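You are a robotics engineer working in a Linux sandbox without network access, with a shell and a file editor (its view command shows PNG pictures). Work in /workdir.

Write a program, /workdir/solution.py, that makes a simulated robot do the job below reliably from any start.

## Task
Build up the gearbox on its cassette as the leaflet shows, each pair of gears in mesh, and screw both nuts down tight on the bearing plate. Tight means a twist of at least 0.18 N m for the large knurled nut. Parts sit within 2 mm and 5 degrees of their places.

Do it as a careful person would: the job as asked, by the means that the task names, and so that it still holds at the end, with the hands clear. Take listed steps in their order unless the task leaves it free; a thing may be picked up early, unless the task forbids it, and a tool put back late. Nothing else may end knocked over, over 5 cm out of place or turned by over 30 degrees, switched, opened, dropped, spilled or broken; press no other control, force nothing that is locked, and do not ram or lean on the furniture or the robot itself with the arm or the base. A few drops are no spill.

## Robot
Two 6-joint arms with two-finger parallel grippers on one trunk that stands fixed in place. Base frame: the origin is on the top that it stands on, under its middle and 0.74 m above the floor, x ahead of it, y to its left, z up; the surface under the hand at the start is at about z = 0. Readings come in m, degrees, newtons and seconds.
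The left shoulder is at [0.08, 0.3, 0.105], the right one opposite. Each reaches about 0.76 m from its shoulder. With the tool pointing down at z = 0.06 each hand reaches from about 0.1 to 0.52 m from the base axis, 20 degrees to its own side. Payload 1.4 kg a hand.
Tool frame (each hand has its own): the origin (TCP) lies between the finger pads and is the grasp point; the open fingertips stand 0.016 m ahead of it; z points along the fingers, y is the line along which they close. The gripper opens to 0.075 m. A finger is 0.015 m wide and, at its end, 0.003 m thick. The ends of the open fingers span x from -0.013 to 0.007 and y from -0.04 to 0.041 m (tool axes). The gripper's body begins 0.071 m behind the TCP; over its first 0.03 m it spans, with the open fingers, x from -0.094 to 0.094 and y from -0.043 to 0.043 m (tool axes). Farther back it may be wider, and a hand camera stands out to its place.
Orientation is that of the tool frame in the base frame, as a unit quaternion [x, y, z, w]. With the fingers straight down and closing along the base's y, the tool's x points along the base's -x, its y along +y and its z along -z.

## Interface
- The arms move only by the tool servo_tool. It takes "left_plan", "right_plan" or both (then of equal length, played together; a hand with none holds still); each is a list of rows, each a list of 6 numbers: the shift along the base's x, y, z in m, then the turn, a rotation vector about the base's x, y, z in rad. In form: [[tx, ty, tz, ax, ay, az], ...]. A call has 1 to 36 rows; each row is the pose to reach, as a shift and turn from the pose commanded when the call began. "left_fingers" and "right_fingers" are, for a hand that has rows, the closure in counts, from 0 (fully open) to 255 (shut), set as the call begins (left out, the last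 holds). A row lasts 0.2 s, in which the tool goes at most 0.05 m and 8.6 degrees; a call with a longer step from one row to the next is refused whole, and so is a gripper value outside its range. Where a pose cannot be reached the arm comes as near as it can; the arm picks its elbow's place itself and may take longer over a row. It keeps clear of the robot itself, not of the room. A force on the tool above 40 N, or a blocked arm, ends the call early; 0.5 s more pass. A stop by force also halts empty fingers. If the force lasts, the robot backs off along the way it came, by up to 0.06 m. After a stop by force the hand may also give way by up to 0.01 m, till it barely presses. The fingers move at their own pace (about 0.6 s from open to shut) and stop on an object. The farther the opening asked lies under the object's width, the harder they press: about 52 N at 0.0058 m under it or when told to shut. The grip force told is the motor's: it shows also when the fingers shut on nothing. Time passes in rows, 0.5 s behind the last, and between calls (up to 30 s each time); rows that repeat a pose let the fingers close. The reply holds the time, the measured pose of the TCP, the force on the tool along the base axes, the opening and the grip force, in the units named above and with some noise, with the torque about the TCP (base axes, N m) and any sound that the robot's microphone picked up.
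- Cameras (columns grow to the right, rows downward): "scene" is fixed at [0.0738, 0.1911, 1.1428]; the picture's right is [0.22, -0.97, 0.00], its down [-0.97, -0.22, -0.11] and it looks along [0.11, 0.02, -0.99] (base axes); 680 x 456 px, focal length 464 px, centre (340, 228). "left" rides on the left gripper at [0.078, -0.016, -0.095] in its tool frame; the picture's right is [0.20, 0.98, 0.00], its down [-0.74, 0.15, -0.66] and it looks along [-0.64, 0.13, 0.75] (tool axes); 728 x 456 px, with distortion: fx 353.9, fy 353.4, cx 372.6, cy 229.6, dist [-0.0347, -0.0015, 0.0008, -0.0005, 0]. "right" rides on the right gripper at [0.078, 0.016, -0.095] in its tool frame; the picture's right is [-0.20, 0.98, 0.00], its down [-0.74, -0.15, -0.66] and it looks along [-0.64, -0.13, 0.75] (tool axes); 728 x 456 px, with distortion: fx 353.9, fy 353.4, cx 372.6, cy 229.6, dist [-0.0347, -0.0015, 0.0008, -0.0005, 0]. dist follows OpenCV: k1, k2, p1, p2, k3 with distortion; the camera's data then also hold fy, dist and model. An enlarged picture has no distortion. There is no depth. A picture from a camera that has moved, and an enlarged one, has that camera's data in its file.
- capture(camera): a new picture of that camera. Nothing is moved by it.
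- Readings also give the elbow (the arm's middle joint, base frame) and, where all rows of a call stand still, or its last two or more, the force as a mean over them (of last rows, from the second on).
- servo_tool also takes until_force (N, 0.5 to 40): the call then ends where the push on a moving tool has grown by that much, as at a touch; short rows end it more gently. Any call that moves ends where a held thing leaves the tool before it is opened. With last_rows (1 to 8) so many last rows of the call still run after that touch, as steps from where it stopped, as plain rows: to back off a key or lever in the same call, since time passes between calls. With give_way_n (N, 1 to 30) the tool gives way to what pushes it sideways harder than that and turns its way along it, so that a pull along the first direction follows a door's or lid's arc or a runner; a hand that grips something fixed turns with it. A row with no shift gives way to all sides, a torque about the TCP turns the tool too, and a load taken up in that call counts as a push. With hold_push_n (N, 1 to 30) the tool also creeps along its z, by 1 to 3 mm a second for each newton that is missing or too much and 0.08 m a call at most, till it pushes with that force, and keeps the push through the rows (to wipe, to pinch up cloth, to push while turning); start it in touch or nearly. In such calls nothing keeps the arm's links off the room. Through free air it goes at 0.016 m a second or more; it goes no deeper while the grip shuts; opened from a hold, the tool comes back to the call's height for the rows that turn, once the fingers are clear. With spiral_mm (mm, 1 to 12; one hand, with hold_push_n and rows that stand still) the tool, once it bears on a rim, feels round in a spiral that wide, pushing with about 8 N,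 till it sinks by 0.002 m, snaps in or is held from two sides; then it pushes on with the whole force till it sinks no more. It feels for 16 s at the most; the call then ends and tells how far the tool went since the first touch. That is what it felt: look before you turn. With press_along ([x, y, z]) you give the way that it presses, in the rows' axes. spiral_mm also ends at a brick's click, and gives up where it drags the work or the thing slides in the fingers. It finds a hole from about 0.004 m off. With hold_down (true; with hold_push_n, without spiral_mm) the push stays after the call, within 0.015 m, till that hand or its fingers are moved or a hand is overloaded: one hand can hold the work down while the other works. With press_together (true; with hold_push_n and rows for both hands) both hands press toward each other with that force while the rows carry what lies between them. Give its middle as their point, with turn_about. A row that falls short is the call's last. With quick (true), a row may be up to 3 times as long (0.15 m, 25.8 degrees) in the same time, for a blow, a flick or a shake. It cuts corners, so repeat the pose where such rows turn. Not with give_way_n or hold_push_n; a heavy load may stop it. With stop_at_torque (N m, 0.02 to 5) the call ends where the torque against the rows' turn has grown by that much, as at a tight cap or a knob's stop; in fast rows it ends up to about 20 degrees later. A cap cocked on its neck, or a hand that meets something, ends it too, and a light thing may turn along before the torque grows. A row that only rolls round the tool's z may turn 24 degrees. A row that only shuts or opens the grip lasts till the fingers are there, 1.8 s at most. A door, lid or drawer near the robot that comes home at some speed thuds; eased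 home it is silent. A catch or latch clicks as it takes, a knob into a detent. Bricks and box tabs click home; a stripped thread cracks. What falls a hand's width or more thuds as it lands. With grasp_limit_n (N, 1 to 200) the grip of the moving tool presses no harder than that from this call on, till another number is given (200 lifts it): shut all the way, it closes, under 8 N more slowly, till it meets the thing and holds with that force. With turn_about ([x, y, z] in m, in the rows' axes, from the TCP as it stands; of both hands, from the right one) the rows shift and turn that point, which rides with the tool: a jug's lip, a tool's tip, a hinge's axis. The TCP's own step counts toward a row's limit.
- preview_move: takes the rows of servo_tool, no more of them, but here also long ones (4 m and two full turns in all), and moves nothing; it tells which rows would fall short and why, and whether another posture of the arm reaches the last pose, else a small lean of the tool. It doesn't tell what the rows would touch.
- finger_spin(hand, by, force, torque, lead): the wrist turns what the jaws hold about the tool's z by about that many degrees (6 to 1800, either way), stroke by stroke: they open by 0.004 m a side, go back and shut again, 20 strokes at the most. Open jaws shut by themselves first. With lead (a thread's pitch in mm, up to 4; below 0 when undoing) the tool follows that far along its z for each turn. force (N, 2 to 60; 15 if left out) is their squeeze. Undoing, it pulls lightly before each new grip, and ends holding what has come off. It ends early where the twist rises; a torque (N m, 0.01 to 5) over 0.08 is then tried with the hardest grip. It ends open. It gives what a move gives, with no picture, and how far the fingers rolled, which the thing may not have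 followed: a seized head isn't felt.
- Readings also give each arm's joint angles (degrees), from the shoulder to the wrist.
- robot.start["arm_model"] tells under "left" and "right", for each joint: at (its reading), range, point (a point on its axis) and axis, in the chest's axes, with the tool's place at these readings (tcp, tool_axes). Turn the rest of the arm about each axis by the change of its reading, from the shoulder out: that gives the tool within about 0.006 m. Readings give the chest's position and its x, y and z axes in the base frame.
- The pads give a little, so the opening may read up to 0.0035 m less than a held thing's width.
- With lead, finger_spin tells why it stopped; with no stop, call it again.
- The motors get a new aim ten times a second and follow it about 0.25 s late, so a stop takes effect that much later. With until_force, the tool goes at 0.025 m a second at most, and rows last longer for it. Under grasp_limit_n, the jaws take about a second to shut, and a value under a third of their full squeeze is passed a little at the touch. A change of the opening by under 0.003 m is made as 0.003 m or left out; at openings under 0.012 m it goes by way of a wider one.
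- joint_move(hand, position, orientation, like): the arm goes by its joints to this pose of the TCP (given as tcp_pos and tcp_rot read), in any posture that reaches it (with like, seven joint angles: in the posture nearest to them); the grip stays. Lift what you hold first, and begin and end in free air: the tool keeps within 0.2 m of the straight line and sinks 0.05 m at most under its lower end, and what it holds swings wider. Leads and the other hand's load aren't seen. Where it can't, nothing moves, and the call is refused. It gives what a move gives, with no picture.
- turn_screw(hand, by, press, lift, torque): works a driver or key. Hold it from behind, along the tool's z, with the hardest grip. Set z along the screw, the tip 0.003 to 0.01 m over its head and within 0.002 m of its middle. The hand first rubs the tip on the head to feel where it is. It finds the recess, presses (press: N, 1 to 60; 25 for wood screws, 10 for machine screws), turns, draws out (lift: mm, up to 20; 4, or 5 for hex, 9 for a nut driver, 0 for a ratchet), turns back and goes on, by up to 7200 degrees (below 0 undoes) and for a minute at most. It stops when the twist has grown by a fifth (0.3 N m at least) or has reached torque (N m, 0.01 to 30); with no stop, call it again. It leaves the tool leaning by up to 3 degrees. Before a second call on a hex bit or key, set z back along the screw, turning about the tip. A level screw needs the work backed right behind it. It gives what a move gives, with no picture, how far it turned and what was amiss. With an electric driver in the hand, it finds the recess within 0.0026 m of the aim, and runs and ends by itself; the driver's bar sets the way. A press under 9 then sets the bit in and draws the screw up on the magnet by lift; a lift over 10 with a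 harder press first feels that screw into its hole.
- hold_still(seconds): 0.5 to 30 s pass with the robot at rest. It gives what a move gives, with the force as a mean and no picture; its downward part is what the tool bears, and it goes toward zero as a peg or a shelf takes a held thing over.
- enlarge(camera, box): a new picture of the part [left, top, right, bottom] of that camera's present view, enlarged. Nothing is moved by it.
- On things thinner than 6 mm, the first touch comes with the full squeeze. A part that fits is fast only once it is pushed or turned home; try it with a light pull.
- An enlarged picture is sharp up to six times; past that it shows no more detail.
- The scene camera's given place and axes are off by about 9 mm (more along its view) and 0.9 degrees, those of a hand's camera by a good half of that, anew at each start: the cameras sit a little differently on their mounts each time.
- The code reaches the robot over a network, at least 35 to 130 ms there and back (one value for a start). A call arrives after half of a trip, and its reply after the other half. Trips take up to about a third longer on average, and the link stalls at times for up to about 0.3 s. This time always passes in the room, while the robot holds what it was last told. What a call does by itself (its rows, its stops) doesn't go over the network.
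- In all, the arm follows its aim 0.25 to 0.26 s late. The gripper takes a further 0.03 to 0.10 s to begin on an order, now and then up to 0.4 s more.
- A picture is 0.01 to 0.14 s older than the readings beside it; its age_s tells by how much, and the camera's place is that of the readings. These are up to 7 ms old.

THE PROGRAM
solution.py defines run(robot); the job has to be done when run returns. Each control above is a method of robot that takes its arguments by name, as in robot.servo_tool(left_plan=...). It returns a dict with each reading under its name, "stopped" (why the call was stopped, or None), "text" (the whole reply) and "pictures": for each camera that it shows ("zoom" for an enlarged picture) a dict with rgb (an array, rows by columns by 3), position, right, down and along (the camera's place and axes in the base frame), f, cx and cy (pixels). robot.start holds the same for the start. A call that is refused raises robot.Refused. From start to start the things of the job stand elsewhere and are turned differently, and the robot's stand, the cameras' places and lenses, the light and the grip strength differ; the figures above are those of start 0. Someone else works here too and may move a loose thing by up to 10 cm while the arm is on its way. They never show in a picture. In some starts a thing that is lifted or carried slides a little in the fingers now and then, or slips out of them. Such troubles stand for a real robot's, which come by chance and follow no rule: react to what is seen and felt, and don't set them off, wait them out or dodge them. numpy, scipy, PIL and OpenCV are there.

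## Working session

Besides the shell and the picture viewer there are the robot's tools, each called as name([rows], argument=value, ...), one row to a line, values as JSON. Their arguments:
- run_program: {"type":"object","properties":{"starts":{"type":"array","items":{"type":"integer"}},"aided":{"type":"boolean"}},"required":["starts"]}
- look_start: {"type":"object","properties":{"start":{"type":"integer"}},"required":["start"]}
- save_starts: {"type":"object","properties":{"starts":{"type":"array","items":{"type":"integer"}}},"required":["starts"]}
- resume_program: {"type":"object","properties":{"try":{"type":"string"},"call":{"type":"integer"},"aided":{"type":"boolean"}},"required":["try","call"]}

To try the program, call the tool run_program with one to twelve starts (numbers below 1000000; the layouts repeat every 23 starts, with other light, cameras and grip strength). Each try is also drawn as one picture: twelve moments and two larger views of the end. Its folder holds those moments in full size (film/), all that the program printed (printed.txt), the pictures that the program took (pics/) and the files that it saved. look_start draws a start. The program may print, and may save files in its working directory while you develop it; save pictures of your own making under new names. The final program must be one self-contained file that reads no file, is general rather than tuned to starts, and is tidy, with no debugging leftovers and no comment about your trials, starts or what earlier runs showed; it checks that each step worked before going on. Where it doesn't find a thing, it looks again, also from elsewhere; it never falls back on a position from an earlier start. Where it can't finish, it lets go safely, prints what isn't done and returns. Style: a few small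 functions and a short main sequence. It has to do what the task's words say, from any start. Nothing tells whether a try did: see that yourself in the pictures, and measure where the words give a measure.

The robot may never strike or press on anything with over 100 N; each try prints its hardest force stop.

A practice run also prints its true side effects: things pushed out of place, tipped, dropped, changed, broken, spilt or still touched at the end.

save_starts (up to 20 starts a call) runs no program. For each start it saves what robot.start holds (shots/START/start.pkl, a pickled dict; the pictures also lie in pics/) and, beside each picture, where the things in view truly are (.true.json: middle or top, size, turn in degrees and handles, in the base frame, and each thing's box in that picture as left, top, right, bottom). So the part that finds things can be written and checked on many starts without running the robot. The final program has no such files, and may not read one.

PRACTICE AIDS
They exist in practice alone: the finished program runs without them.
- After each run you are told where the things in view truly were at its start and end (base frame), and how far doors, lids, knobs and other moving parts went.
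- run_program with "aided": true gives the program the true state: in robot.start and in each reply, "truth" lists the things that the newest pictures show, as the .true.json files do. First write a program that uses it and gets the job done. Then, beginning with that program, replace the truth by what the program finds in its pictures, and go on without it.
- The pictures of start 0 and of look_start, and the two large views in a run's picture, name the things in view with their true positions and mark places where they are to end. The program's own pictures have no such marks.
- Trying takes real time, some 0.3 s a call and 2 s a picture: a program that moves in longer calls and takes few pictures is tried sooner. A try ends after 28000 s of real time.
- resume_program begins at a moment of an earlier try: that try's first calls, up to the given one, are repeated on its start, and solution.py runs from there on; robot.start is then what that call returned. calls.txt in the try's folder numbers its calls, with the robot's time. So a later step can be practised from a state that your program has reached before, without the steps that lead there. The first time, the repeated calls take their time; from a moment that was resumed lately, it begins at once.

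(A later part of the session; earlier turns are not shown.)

```bash
cd /workdir; ls; wc -l src/*.py; cat lg.sh; ls -d */034* 2>/dev/null
```

```text
build.py
dev
kin0.py
layouts.pkl
lg.sh
mont.py
old
pics
runs
shots
solution.py
src
start0
sub.py
tools_layouts.py
view
   97 src/a_geom.py
  229 src/b_vision.py
   85 src/c_parts.py
  145 src/d_arm.py
  145 src/e_plan.py
  195 src/f_bench.py
  122 src/g_find.py
  320 src/h_work.py
    1 src/t_tight.py
   64 src/x_dev.py
 1403 total
#!/bin/bash
# lg.sh run [from-pattern]
grep -vE "^  t|^route|solved|^sighting|^mount|^spot|   miss" runs/$1/log.txt | sed -E 's/ +/ /g' | cut -c1-${W:-150}
runs/034_start3
runs/034_start4
runs/034_start7
```

```bash
cd /workdir; cat src/h_work.py
```

```text
from g_find import *


# ---------------------------------------------------------------- choosing the next carry

def place_of(bench, part):
    stop = Stop(part, raised(bench.cassette @ part.place, part.short), RELEASE_BY, placed=True)
    if part.shape is NUT:
        plan_stroke(bench.arms[0], part, stop, bench.obstacles(bench.arms[0], part))
    return stop


def whereabouts(bench, part, opening):
    return Stop(part, part.pose, opening, placed=norm(delta(part.pose, bench.cassette @ part.place)[:2]) < .008)


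def free_spots(bench, part):
    """Random poses on the table, well clear of everything, at which the part may be put down."""
    things = bench.solids(part) + [(STAND, np.eye(4))]
    for x, y, yaw in bench.dice.uniform([.12, min(bench.span), 0], [.42, max(bench.span), 2 * np.pi], (400, 3)):
        W = flat(x, y, 0, yaw) @ (np.eye(4) if part.pose[2, 2] > .9 else part.shape.rests[-1])
        hull = apply(W, part.shape.hull())
        if gaps(np.c_[hull, np.full(len(hull), .025)], things).min() > 0:
            yield W


def choose(bench, part):
    """The next carry: (arm, grasp, the part's yaw, stop). It leads to the part's place, or to a spot for a new grasp."""
    main, start, place = bench.arms[0], whereabouts(bench, part, OPEN_BY), place_of(bench, part)
    things = bench.obstacles(main, part)
    best, detour = (*plan_carry(main, part, start, place, things), main, place), 0
    for arm in bench.arms:
        detour += 20 if 'shaft' in part.name and part.pose[2, 2] > .9 else 3
        for count, W in enumerate(free_spots(bench, part)):
            if best[0] < detour + 1 + count / 15 or count > 60:
                break
            calibrate(bench, arm)
            spot = Stop(part, W, RELEASE_BY)
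            cost, G, yaw = plan_carry(arm, part, start, spot, bench.obstacles(arm, part))
            if cost + detour < best[0]:
                cost += detour + plan_carry(main, part, Stop(part, W, OPEN_BY), place, things)[0]
                best = cheapest([best, (cost, G, yaw, arm, spot)])
    cost, G, yaw, arm, stop = best
    if G is None:
        raise Setback('no grasp was found')
    log('choose', part.name, arm.name, 'cost %.1f lean %.0f' % (cost, np.arccos(-G[2, 2]) / DEG), 'placed' if stop.placed else stop.pose[:2, 3])  # DEV
    return arm, G, yaw, stop


# ---------------------------------------------------------------- taking and carrying

def holding(arm):
    return abs(arm.width - arm.load[0].width + .001) < .004


def in_hand(arm):
    """Look how the part sits in the fingers."""
    if not holding(arm):
        raise Setback('the part is not in the fingers')
    (part, H), T = arm.load, arm.tool()
    picture, long = look_at(arm, part.shape, T @ H), part.shape.size().max() > .1
    guesses = [T @ pose(rot([0, pivot * DEG, 0])) @ H for pivot in (range(-16, 17, 2) if long else [0])]
    slid = slide([picture], part.shape, guesses, lattice((.01, 0, .01), .001) @ T[:3, :3].T)
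    spread = np.kron(np.eye(2), T[:3, :3]) * [.002, .0007, .002, .015, .04, .02 if part.shape is PLATE else .001]
    W, _, score = max((fit([picture], part.shape, guess, spread @ spread.T) for guess in (T @ H, slid)),
                      key=lambda found: found[2] - 10 * norm(delta(found[0], T @ H)[:3]))
    log('in hand', round(score, 2), mmdeg(delta(inv(T) @ W, H))); show('hand ' + part.name, picture, (part.shape, W))  # DEV
    if score > .35:
        arm.load = part, inv(T) @ W


def take(bench, arm, part, G, yaw):
    """Go over the part, look at it and round it again, grasp it and lift it."""
    stop = whereabouts(bench, part, OPEN_BY)
    bench.travel(arm, arm.joints(raised(spun(stop.pose, yaw) @ G, stop.lift)), stop.opening)
    picture = look_at(arm, part.shape, part.pose, bench.solids(part), .05)
    W, score = locate(picture, part.shape, [part.pose], lattice((.015, .015, 0), .001), .001)
    log('found', round(score, 2), mmdeg(delta(W, part.pose))); show('take ' + part.name, picture, (part.shape, W))  # DEV
    part.pose = W if score > .45 else None
    notice(bench, arm)
    if part.pose is not W:
        raise Setback('the part is not where it was')
    stop.pose, stop.yaws, T = W, [yaw], spun(W, yaw) @ G
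    if best_yaw(arm, part, stop, G, bench.obstacles(arm, part))[1] is None:
        raise Setback('the part needs another grasp')
    try:
        arm.go(raised(T, stop.lift))
        arm.settle(T, (.01, .004))
        arm.wait(5, 0)
        arm.load = part, inv(G)
    finally:
        arm.go(raised(T, stop.lift))
    in_hand(arm)


def hover(bench, arm, stop):
    """Carry the held part over a stop; gives its pose there, turned as suits the arm."""
    for _ in range(4):
        part, H = arm.load
        _, yaw = best_yaw(arm, part, stop, inv(H), bench.obstacles(arm))
        if yaw is None:
            break
        bench.travel(arm, arm.joints(raised(spun(stop.pose, yaw), stop.lift) @ inv(H)))
        in_hand(arm)
        if norm(delta(arm.load[1], H) * [1, 1, 1, .05, .05, .05]) < .005:
            return spun(stop.pose, yaw)
    raise Setback('the part sits badly in the fingers')


def release(arm):
    part, _ = arm.load
    arm.relax()
    arm.wait(3, part.width + RELEASE_BY)
    arm.load = None


def set_down(bench, arm, stop):
    W = hover(bench, arm, stop)
    part, H = arm.load
    try:
        arm.settle(raised(W, part.entry * stop.placed + .002) @ inv(H))
        arm.go(raised(W, -.004) @ inv(H), .003)
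        release(arm)
        part.pose = W
    finally:
        arm.go(raised(W, stop.lift) @ inv(H))


# ---------------------------------------------------------------- fitting

TIGHT = .33
MESH = [(.006, 0), (.004, 0), (.002, .5), (0, 1), (-.001, 1), (-.002, .5), (-.003, 0), (-.004, -.5), (-.005, -1), (-.005, -1), (-.006, -.5),
        (-.007, 0), (-.008, .5), (-.008, .5), (-.008, -.2), (-.008, 0)]


def move_load(arm, poses, **options):
    """Lead the held part through poses; gives the height at which it has come to rest."""
    _, H = arm.load
    if arm.follow([W @ inv(H) for W in poses], **options) and not holding(arm):
        raise Setback('the part has left the fingers')
    return (arm.tool() @ H)[2, 3]


def stir(arm, W, limit):
    """Lead the held part round W in widening circles; tells whether it has sunk below the height limit."""
    for radius in np.arange(1.5, 6) * MM:
        log('stir', radius, round((arm.tool() @ arm.load[1])[2, 3] - limit, 4))  # DEV
        if move_load(arm, [flat(*shift) @ W for shift in circle(0, 0, radius, 0, 10)] + [W]) < limit:
            return True
    return False


def lower(arm, goal):
    """Let the held part down to goal, stirring where it sticks and twisting a gear into mesh; tells if it got there."""
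    part, H = arm.load
    here, gear = part.entry, 'gear' in part.name
    overlap = max(0, part.tip - apply(inv(H), FINGER[2] * MM)[2]) if part.short else 0
    for h in [*np.arange(part.entry - .008, .009, -.017), .009 if gear else -.005]:
        way = line(raised(goal, here), raised(goal, h), .003)
        here, limit = h, goal[2, 3] + max(h + .005, .0025 + overlap)
        if (move_load(arm, way) > limit or part.short) and not stir(arm, way[-1], limit):
            return False
    for side in (1, -1, 1) * gear:
        left = move_load(arm, [spun(raised(goal, h), side * twist * MESH_TWIST) for h, twist in MESH]) - goal[2, 3]
        log('mesh', round(left, 4))  # DEV
        if left < .0035:
            return True
    return not gear


def turn(arm, W, G, yaw, **options):
    """Turn the hand about the axis of a nut at W, till it has the grasp G of it at that yaw."""
    now = (yaw_of(inv(W) @ arm.tool() @ inv(G)) - 1) % (-2 * np.pi) + 1
    return arm.follow([spun(W, a) @ G for a in np.linspace(now, yaw, int(abs(yaw - now) / .12) + 2)], **options)


def catch_thread(arm, goal, angle):
    """Set the held nut on its stud and give it a first stroke; tells whether it then resists a light pull."""
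    nut, H = arm.load
    pressed = raised(goal, nut.entry - .004)
    move_load(arm, line(raised(goal, nut.entry), pressed, .002))
    turn(arm, pressed, inv(H), angle, stop_at_torque=.25)
    T = arm.tool()
    arm.follow([raised(T, h) for h in (0, .002, .004, .006)])
    caught = (arm.tool() - T)[2, 3] < .003 and holding(arm)
    log('pull', round((T @ H - goal)[2, 3], 4), round((arm.tool() - T)[2, 3], 4))  # DEV
    if caught:
        arm.relax()
        arm.wait(3, nut.width + REGRIP_BY)
    turn(arm, raised(goal, nut.entry + .004 * (not caught)), inv(H), 0)
    return caught


def insert(bench, arm, stop):
    """Put the held part on the assembly, let go and lift the hand."""
    part, _ = arm.load
    for _ in range(3):
        W = hover(bench, arm, stop)
        goal, G = sight_assembly(bench, arm) @ inv(bench.cassette) @ W, inv(arm.load[1])
        try:
            arm.settle(raised(goal, part.entry + .002) @ G)
            if catch_thread(arm, goal, *stop.swing) if part.shape is NUT else lower(arm, goal):
                return release(arm)
        finally:
            arm.follow(line(arm.tool(), raised(goal, stop.lift) @ G, .008) + [raised(goal, stop.lift) @ G] * 2)
    raise Setback('the part does not go in')


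def tighten(arm, axis):
    """Twist the held nut further by small steps, till the wrist tells a twist well over the one asked for."""
    T = arm.tool()
    for angle in np.arange(1, 25) * DEG:
        arm.follow([spun(axis, -angle) @ inv(axis) @ T] * 2)
        log('tighten', round(angle / DEG), arm.reply[arm.name + '_torque'], round(yaw_of(arm.tool() @ inv(T)) / DEG, 1), spy(arm))  # DEV
        if abs(arm.reply[arm.name + '_torque'][2]) > TIGHT:
            return True
    return False


def screw(bench, arm, nut):
    """Run a nut that sits on its stud down, stroke by stroke; tells whether it has become tight."""
    stop = place_of(bench, nut)
    (angle,), G = stop.swing, grasp(nut, *stop.leans, *stop.yaws)
    bench.travel(arm, arm.joints(raised(stop.pose, stop.lift) @ G), nut.width + REGRIP_BY)
    goal, height = sight_assembly(bench, arm) @ nut.place, np.clip((nut.pose - stop.pose)[2, 3], 0, nut.entry)
    step = PITCH * MM * -angle / (2 * np.pi)
    try:
        arm.settle(raised(goal, height) @ G, (.012, .005))
        for _ in range(int(1.3 * nut.entry / step)):
            arm.wait(4, 0)
            log('stroke', round(height, 4), mmdeg(delta(arm.tool(), raised(goal, height) @ G)))  # DEV
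            if abs(arm.width - nut.width) > .004:
                raise Setback('the nut is not in the fingers')
            tight = turn(arm, raised(goal, height), G, angle, stop_at_torque=.25) and tighten(arm, goal)
            height = max(0, height - step)
            arm.relax() if tight else None
            arm.wait(3, nut.width + REGRIP_BY)
            turn(arm, raised(goal, height), G, 0)
            if tight:
                return True
        return False
    finally:
        arm.wait(3, nut.width + REGRIP_BY)
        arm.follow(line(arm.tool(), raised(goal, stop.lift) @ G, .008) + [raised(goal, stop.lift) @ G] * 2)


# ---------------------------------------------------------------- the job

def recover(bench):
    """After a setback: put a held part back where it was taken from, or note that it is lost."""
    arm = bench.busy
    if arm and arm.load:
        part, _ = arm.load
        arm.wait()
        if holding(arm):
            set_down(bench, arm, whereabouts(bench, part, RELEASE_BY))
        else:
            arm.load, part.pose = None, None


def advance(bench, part):
    """One carry of a part; tells whether it then is in its place."""
    if part.pose is None:
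        search(bench, [part], bench.busy.tool()[:3, 3])
    if part.pose is None:
        raise Setback('the part was not found')
    if part.shape is NUT and whereabouts(bench, part, 0).placed:
        arm = bench.arms[0]
        fast = screw(bench, arm, part)
    else:
        arm, G, yaw, stop = choose(bench, part)
        take(bench, arm, part, G, yaw)
        if not stop.placed:
            set_down(bench, arm, stop)
            return False
        insert(bench, arm, stop)
        fast = part.shape is not NUT
    part.pose = None
    height = check_seat(bench, arm, part)
    return fast and height is not None and height < .003


def mount(bench, part):
    checkpoint(bench, part.name)  # DEV
    for _ in range(12):
        try:
            recover(bench)
            if advance(bench, part):
                return bench.add(part)
        except (Setback, bench.arms[0].robot.Refused) as why:
            print('%s: %s; trying again' % (part.name, why))
            log('SETBACK', why)  # DEV
    raise Setback('the %s could not be fitted' % part.name)


def survey(bench):
    for arm in bench.arms:
        wake(arm)
    find_cassette(bench)
    find_leaflet(bench, calibrate(bench, bench.arms[0]))
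    search(bench, bench.loose)
    bench.surveyed = True


def run(robot):
    robot = Counted(robot)  # DEV
    if robot.start['t'] > 1: return resumed(robot)  # DEV
    bench = Bench(robot)
    try:
        survey(bench)
        while bench.loose:
            mount(bench, bench.loose[0])
    except (Setback, robot.Refused) as why:
        print('Stopped: %s. Not done: %s.' % (why, ', '.join(part.name for part in bench.loose)))
    try:
        recover(bench)
        bench.park()
    except (Setback, robot.Refused) as why:
        print('The hands could not be cleared: %s.' % why)
    checkpoint(bench, 'END')  # DEV
```

```bash
cd /workdir; cat src/a_geom.py src/c_parts.py src/d_arm.py
```

```text
import cv2
import numpy as np
from numpy.linalg import inv, norm
from scipy.optimize import least_squares
from scipy.spatial.transform import Rotation

MM, DEG = 1e-3, np.pi / 180


# ---------------------------------------------------------------- poses

def rot(v):
    return cv2.Rodrigues(np.array(v, float))[0]


def rotvec(R):
    return Rotation.from_matrix(R).as_rotvec()


def pose(R=np.eye(3), p=(0, 0, 0)):
    T = np.eye(4)
    T[:3, :3], T[:3, 3] = R, p
    return T


def flat(x, y, z=0, yaw=0):
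    return pose(rot([0, 0, yaw]), (x, y, z))


def apply(T, P):
    return P @ T[:3, :3].T + T[:3, 3]


def delta(A, B):
    """Shift and turn that lead from pose B to pose A."""
    return np.r_[A[:3, 3] - B[:3, 3], rotvec(A[:3, :3] @ B[:3, :3].T)]


def nudge(T, d):
    return pose(rot(d[3:]) @ T[:3, :3], T[:3, 3] + d[:3])


def raised(T, h):
    return flat(0, 0, h) @ T


def yaw_of(T):
    return np.arctan2(T[1, 0], T[0, 0])


def line(A, B, step=.02, turn=.1):
    d = delta(B, A)
    n = int(np.ceil(max(norm(d[:3]) / step, norm(d[3:]) / turn, 1)))
    return [nudge(A, d * i / n) for i in range(1, n + 1)]


# ---------------------------------------------------------------- kinematics
# Joints: base yaw, shoulder, elbow, wrist pitch, wrist tilt, roll.

UPPER, FORE, WRIST, CRANK = .264, .2522, .074, 13.75 * DEG
TCP = np.array([.044, 0, .1663])
LOW = np.array([-140, -88, 28, -88, -88, -118]) * DEG
HIGH = np.array([140, 118, 175, 88, 88, 118]) * DEG


def forward(side, q):
    elbow, pitch = q[1] + q[2] - CRANK, q[1] + q[2] + q[3]
    r = .02 + UPPER * np.sin(q[1]) + FORE * np.sin(elbow) + WRIST * np.sin(pitch)
    z = .105 + UPPER * np.cos(q[1]) + FORE * np.cos(elbow) + WRIST * np.cos(pitch)
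    R = rot([0, 0, q[0]]) @ rot([0, pitch, 0]) @ rot([q[4], 0, 0]) @ rot([0, 0, q[5]])
    return pose(R, R @ TCP + [.06 + r * np.cos(q[0]), .3 * side + r * np.sin(q[0]), z])


def inverse(side, T):
    """Joint angles for a tool pose; out of reach they break the elbow's limit."""
    w = T[:3, 3] - T[:3, :3] @ TCP - [.06, .3 * side, .105]
    yaw = np.arctan2(w[1], w[0])
    M = rot([0, 0, -yaw]) @ T[:3, :3]
    pitch = np.arctan2(M[0, 2], M[2, 2]) % (2 * np.pi)
    r, z = np.hypot(w[0], w[1]) - .02 - WRIST * np.sin(pitch), w[2] - WRIST * np.cos(pitch)
    bend = np.arccos(np.clip((r * r + z * z - UPPER ** 2 - FORE ** 2) / (2 * UPPER * FORE), -1, 1))
    shoulder = np.arctan2(r, z) - np.arctan2(FORE * np.sin(bend), UPPER + FORE * np.cos(bend))
    return np.array([yaw, shoulder, bend + CRANK, pitch - shoulder - bend - CRANK,
                     -np.arcsin(M[1, 2]), np.arctan2(M[1, 0], M[1, 1])])


def slack(q):
    """The angle that is left to the nearest joint limit."""
    return min((q - LOW).min(), (HIGH - q).min())


def weight_torques(q):
    """Rough torque of the arm's own weight on each joint, N m."""
    pitch = q[1] + q[2] + q[3]
    hand = .05 * np.cos(q[4]) * np.sin(pitch) + WRIST * np.sin(pitch)
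    fore = 13 * hand + 22 * FORE * np.sin(q[1] + q[2] - CRANK)
    return np.array([0, fore + 34 * UPPER * np.sin(q[1]), fore, 13 * hand, .65 * np.cos(pitch) * -np.sin(q[4]), 0])
from b_vision import *


# ---------------------------------------------------------------- the things of the job (mm)
# The cassette's frame lies on the table between the seats, with x toward the green post.

SEAT = {'input': -23, 'output': 23}
POSTS, POST_TOP, STUD_TOP, PITCH = (-66, 74), 107, 126.5, 1.25
BASE_TOP, SEAT_FLOOR, BAR_TOP, SHAFT_FOOT, SHAFT_TOP = 9, 18, 23.5, 8.7, 118

# Colours as logarithms against the table's: red over green, blue over green, brightness.
COLOUR = dict(white=(-.15, .28, .3), yellow=(0, -.85, .35), red=(.85, .23, -.65), blue=(-.55, .9, -.25),
              green=(-1, -.25, .1), orange=(.55, 0, -.35), brass=(0, -.4, 0), dark=(0, .1, -.9), wood=(0, -.05, -.1))


def on_its_side(foot_height, slope):
    return pose(rot([0, (90 + slope) * DEG, 0]), (-.0545, 0, foot_height * MM))


CASSETTE = Shape(
    rods=[rod for x in POSTS for rod in ((x, 0, 8.9, BAR_TOP, POST_TOP), (x, 0, 3.85, POST_TOP, 125))],
    boxes=[(-92, 100, -50, 50, 2.4, BASE_TOP), (-79, 87, -26, 26, BASE_TOP, BAR_TOP)],
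    rings=[(x, 0, r, z) for x in POSTS for r, z in ((8.9, BAR_TOP), (8.9, POST_TOP), (2.9, STUD_TOP))]
    + [(x, 0, 17.2, BAR_TOP) for x in SEAT.values()] + [(x, y, 7.2, 9.5) for x in (-80, 88) for y in (-39, 39)],
    paths=[outline(-92, 100, -50, 50, 2.4), outline(-80.3, 88.3, -27.2, 27.2, BASE_TOP),
           outline(-79, 87, -26, 26, BAR_TOP)],
    step=1.6)
BEARING = Shape(
    rods=[(0, 0, 16, 0, 9.6)], rings=[(0, 0, 15.9, 9.5), (0, 0, 13.27, 10), (0, 0, 8.5, 10), (0, 0, 5.9, 10)],
    step=.7, marks=[((0, 0, 11, 10), 'orange')])
INPUT_SHAFT = Shape(
    rods=[(0, 0, 5.9, 1.5, 19), (0, 0, 11.1, 31, 40.5), (0, 0, 7.4, 40.5, 96.3), (0, 0, 5.9, 96.3, 107.5)],
    cores=[(0, 0, 15, 19, 29)],
    rings=[(0, 0, r, z) for r, z in ((5.9, 1.5), (11.1, 35), (11.1, 40.5), (7.4, 40.5), (7.4, 96.3), (5.9, 97.8), (4.4, 109))],
    marks=[((0, 0, 7.4, 70), 'dark'), ((0, 0, 11.1, 38), 'white')], rests=[flat(0, 0, .003), on_its_side(18.4, 6.7)])
OUTPUT_SHAFT = Shape(
    rods=[(0, 0, 10.7, 19, 22), (0, 0, 8.4, 22, 96.4), (0, 0, 5.9, 96.4, 107.5)], cores=[(0, 0, 5.9, 0, 19)],
    rings=[(0, 0, r, z) for r, z in ((10.7, 19), (10.7, 22), (8.4, 22), (8.4, 96.4), (5.9, 97.8), (4.4, 109))],
    marks=[((0, 0, 8.4, 70), 'wood')], rests=[flat(0, 0, .005), on_its_side(11.4, 1.8)])
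PLATE = Shape(
    boxes=[(-80, 88, -20, 20, 0, 12)],
    rings=[(x, 0, r, 12) for x in SEAT.values() for r in (6.1, 9.4)] + [(x, 0, 4.3, 12) for x in POSTS],
    paths=[outline(-80, 88, -20, 20, 12)] + [[(x, -20, 12), (x, 20, 12)] for x in (44, 56)],
    marks=[((50, 0, 4, 12), 'green')])
NUT = Shape(
    rods=[(0, 0, 11.7, 2, 15)], cores=[(0, 0, 13, 0, 2)], rings=[(0, 0, 11.7, 15), (0, 0, 4.5, 15), (0, 0, 13, 0)],
    step=.7, marks=[((0, 0, 8, 15), 'brass')])
BLOCK = Shape(boxes=[(-52, 52, -22, 22, 0, 24)], paths=[outline(-52, 52, -22, 22, z) for z in (0, 24)],
              marks=[((0, 0, 10, 24), 'wood')])
LEAFLET = Shape(boxes=[(-220, 220, 0, 10, 0, 330)], step=4,
                paths=[[(-210, 0, 250), (-210, 0, 0), (210, 0, 0), (210, 0, 250)]])
LEANING = pose(rot([-.62, 0, 0]))  # as a leaflet stands
STAND = Shape(cores=[(0, 0, 50, 0, 1200)] + [(60, y, *size) for y in (-300, 300) for size in ((40, 0, 60), (70, 60, 140))],
              boxes=[(20, 96, y - 102, y + 102, 0, 20) for y in (-300, 300)])
TABLE = Shape(boxes=[(-2000, 2000, -2000, 2000, -500, 0)])


def gear_shape(teeth, hub, bore, colour):
    return Shape(rods=[(0, 0, hub, 9, 18.6)], cores=[(0, 0, teeth + 2, 0, 9)], step=.7,
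                 rings=[(0, 0, teeth - 2.5, 9), (0, 0, hub, 18.5), (0, 0, bore, 19)], marks=[((0, 0, hub - 2.5, 19), colour)])


class Part:
    """A part: its shape, how wide and how low the fingers take it, and its place on the cassette."""

    def __init__(self, name, shape, width, tip, x, z, entry):
        self.name, self.shape, self.width, self.tip = name, shape, width * MM, tip * MM
        self.place = flat(x * MM, 0, z * MM)
        self.short = max(0, BAR_TOP + .5 - z - tip) * MM  # the fingertips stop it this far above its place
        self.entry = (entry - z) * MM - self.short  # and this far above that it first meets the assembly
        self.pose = None


def parts_in_order():
    parts = [Part('bearing', BEARING, 32, 4.5, x, SEAT_FLOOR, BAR_TOP) for x in SEAT.values()]
    parts += [Part('input shaft', INPUT_SHAFT, 15, 76, SEAT['input'], SHAFT_FOOT, 28),
              Part('output shaft', OUTPUT_SHAFT, 17, 76, SEAT['output'], SHAFT_FOOT, 28)]
    for colour, pinion, z in (('white', 13, 30.5), ('yellow', 17, 49.5), ('red', 21, 68.5), ('blue', 24, 87.5)):
        parts.append(Part(colour + ' output gear', gear_shape(46 - pinion, 14.2, 8.95, colour), 28.4, 11,
                          SEAT['output'], z, SHAFT_TOP))
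        if colour != 'white':
            parts.append(Part(colour + ' input gear', gear_shape(pinion, 12.65, 7.95, colour), 25.3, 11,
                              SEAT['input'], z, SHAFT_TOP))
    parts.append(Part('plate', PLATE, 40, 2.5, 0, POST_TOP, STUD_TOP))
    return parts + [Part('nut', NUT, 23.4, 4, x, POST_TOP + 12, STUD_TOP) for x in POSTS]
from c_parts import *


# ---------------------------------------------------------------- the arm

FINGER_BALLS = [(3.5, 14.5, 1.5), (-4.5, 14.5, 1.5), (3, 7, 2.2), (-11, 7, 2), (2, -2, 3), (-18, -2, 2.5), (1, -11, 4),
                (-12, -11, 4), (-26, -11, 3), (-1, -20, 6), (-17, -20, 5), (-34, -20, 3), (-3, -30, 8), (-22, -30, 7),
                (-43, -30, 4), (-5, -40, 10), (-28, -40, 9), (-54, -40, 5), (-6, -55, 13), (-30, -55, 13),
                (-55, -57, 12), (-80, -59, 11)]
HAND_BALLS = ([(x, y, -68, 10) for x in np.linspace(-84, -4, 7) for y in np.linspace(-33, 33, 6)]
              + [(-44, 0, z, 36) for z in (-105, -135, -165)] + [(x, 0, -105, 16) for x in (10, 40)])
TIPS, HAND = 8, 2 * len(FINGER_BALLS)  # where the fingertips and the fingers end in Arm.balls
DRAG = np.array([.16, .42, .24, .24, .26, .24]) * DEG  # how far friction holds each joint behind its command


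class Setback(Exception):
    """A step did not work; it may be tried again."""


class Arm:
    """One arm. Poses are true poses of the fingers, by the arm's calibration."""

    SPREAD = np.r_[[.04] * 6, [.008] * 6, .002, .002, .002, .006, .006, .006, .008, .008, .004, .015, .015, .01]

    def __init__(self, robot, name):
        self.robot, self.name, self.side = robot, name, 1 if name == 'left' else -1
        self.errors = np.zeros(24)  # joint offsets, joint sag, the hand's pose, the stand's pose
        self.sightings = []  # of the cassette: posture, its pose in the camera's frame, weights
        self.load = None  # the held part and its pose in the tool frame
        self.read(robot.start)
        self.aim, self.goal, self.lead, self.trim = self.reading, self.q, np.zeros(6), np.zeros(6)
        self.given_mount = self.mount = inv(self.reading) @ Picture(robot.start['pictures'][name]).pose

    def read(self, reply):
        turn = Rotation.from_quat(reply[self.name + '_tcp_rot']).as_matrix()
        self.reading = pose(turn, reply[self.name + '_tcp_pos'])
        self.q = inverse(self.side, self.reading)
        self.width, self.force = reply[self.name + '_grip_width'], np.array(reply[self.name + '_ft_force'])
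        self.reply = reply
        return reply

    def tool(self, q=None, errors=None):
        q, e = self.q if q is None else q, self.errors if errors is None else errors
        bent = q + e[:6] + e[6:12] * weight_torques(q)
        return nudge(np.eye(4), e[18:]) @ forward(self.side, bent) @ nudge(np.eye(4), e[12:18])

    def joints(self, T):
        e = self.errors
        bent = inverse(self.side, inv(nudge(np.eye(4), e[18:])) @ T @ inv(nudge(np.eye(4), e[12:18])))
        q = bent - e[:6]
        for _ in range(2):
            q = bent - e[:6] - e[6:12] * weight_torques(q)
        return q

    def play(self, postures, opening=None, **options):
        """Run through joint postures, each joint led by its friction; gives the reason for a stop, or None."""
        if opening is not None:
            options[self.name + '_fingers'] = int(np.clip(255 * (1 - opening / .075), 0, 255))
        poses = [self.aim]
        for q in postures:
            moving = abs(q - self.goal) > .06 * DEG
            self.lead = np.where(moving, np.sign(q - self.goal) * DRAG, self.lead)
            self.goal = np.where(moving, q, self.goal)
            poses += line(poses[-1], forward(self.side, q + self.lead + self.trim), .045, .14)
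        for i in range(1, len(poses), 36):
            rows = [delta(T, self.aim).tolist() for T in poses[i:i + 36]]
            reply = self.read(self.robot.servo_tool(**{self.name + '_plan': rows}, **options))
            self.aim = poses[i:i + 36][-1]
            trace(self, options)  # DEV
            if 'out of reach' in reply['text']:
                self.relax()
                raise Setback('the %s arm could not reach' % self.name)
            if reply['stopped'] or 'hold_push_n' in options:
                self.relax()
                return reply['stopped']

    def relax(self):
        """Command the pose that the hand has got to."""
        self.aim, self.goal, self.lead, self.trim = self.reading, self.q, np.zeros(6), np.zeros(6)
        self.read(self.robot.joint_move(hand=self.name, position=self.aim[:3, 3].tolist(),
                                        orientation=Rotation.from_matrix(self.aim[:3, :3]).as_quat().tolist(),
                                        like=list(self.reply[self.name + '_joint angles'])))
        trace(self, 'relax')  # DEV

    def follow(self, poses, opening=None, **options):
        return self.play([self.joints(T) for T in poses], opening, **options)

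    def go(self, T, step=.012, **options):
        return self.follow(line(self.tool(self.goal), T, step), **options)

    def wait(self, rows=2, opening=None):
        return self.play([self.goal] * rows, opening)

    def settle(self, T, heights=(.008, .004)):
        """Come down to T in small steps, trimming the command by what each step misses."""
        for h in (*heights, 0, 0, 0):
            X = raised(T, h)
            if self.follow(line(self.tool(self.goal), X, .006) + [X]):
                raise Setback('the %s hand met something' % self.name)
            miss = delta(self.tool(), X)
            log('   miss', mmdeg(miss))  # DEV
            if h == 0 and norm(miss[:2]) < .0009 and abs(miss[2]) < .0012:
                break
            self.trim = (self.trim + .8 * (self.goal - self.q)).clip(-DEG, DEG)
            self.lead = self.lead * (self.lead * (self.goal - self.q) > 0)
        self.lead = np.zeros(6)

    def look(self, at=None, size=0, screens=()):
        """A picture from the hand's camera: all of its view, or a field of that size round a point."""
        box, T = [0, 0, 728, 456], self.tool()
        if at is not None:
            X = apply(inv(T @ self.mount), at)
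            half = np.clip(177 * size / X[2], 38, 228) * np.array([1.596, 1])
            middle = np.clip(354 * X[:2] / X[2] + [372.6, 229.6], half, [728, 456] - half)
            box = [int(v) for v in (*(middle - half), *(middle + half))]
        picture = Picture(self.robot.enlarge(camera=self.name, box=box)['pictures']['zoom'])
        picture.pose, picture.screens = T @ self.mount, list(screens)
        for finger in both_fingers(np.vstack([FINGER, FINGER_BACK]), self.width):
            for piece in (finger[:5], finger[[0, 4, 5, 6, 7, 8, 9]], PALM):
                picture.blank(apply(T, piece * MM))
        keep(self, picture, at, size)  # DEV
        return picture

    def find_mount(self):
        """Measure how the camera sits on the hand, from the outline of the fingers."""
        picture = Picture(self.robot.enlarge(camera=self.name, box=[0, 0, 728, 456])['pictures']['zoom'])
        keep(self, picture, None, 0)  # DEV
        picture.pose, fingers = self.given_mount, Shape(paths=both_fingers(FINGER, self.width), step=.4)
        moves = lattice((.016, .016, .008), .001) * [1, 1, 2] @ picture.pose[:3, :3].T
        W = slide([picture], fingers, [np.eye(4)], moves)
        W, _, score = fit([picture], fingers, W, [.01] * 3 + [.008] * 3, (3, 2, 1.5, 1, 1))
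        log('mount', self.name, round(score, 2), mmdeg(delta(W, np.eye(4)))); show('mount', picture, (fingers, W))  # DEV
        self.mount = inv(W) @ self.given_mount if score > .5 else self.given_mount

    def balls(self, q, opening):
        """Fingertips, fingers, hand and arm as balls (x, y, z, r), in that order."""
        T = self.tool(q)
        wrist = T @ pose(rot([0, 0, -q[5]]) @ rot([-q[4], 0, 0]), -TCP)
        fingers = [(x, side * (opening / MM / 2 + r), z, r) for x, z, r in FINGER_BALLS for side in (1, -1)]
        hand = np.array(fingers + HAND_BALLS + [(78, -16 * self.side, -103, 24)]) * MM
        motor = np.array([(-40, 0, 0, 40), (-72, 0, 0, 42), (0, 0, -74, 45)]) * MM
        elbow = apply(flat(.06, .3 * self.side, .105, q[0]), UPPER * np.array([np.sin(q[1]), 0, np.cos(q[1])]))
        links = np.linspace(apply(wrist, motor[2, :3]), elbow, 5)[1:]
        return np.c_[np.vstack([apply(T, hand[:, :3]), apply(wrist, motor[:, :3]), links]),
                     np.r_[hand[:, 3], motor[:, 3], [.05] * 4]]
```

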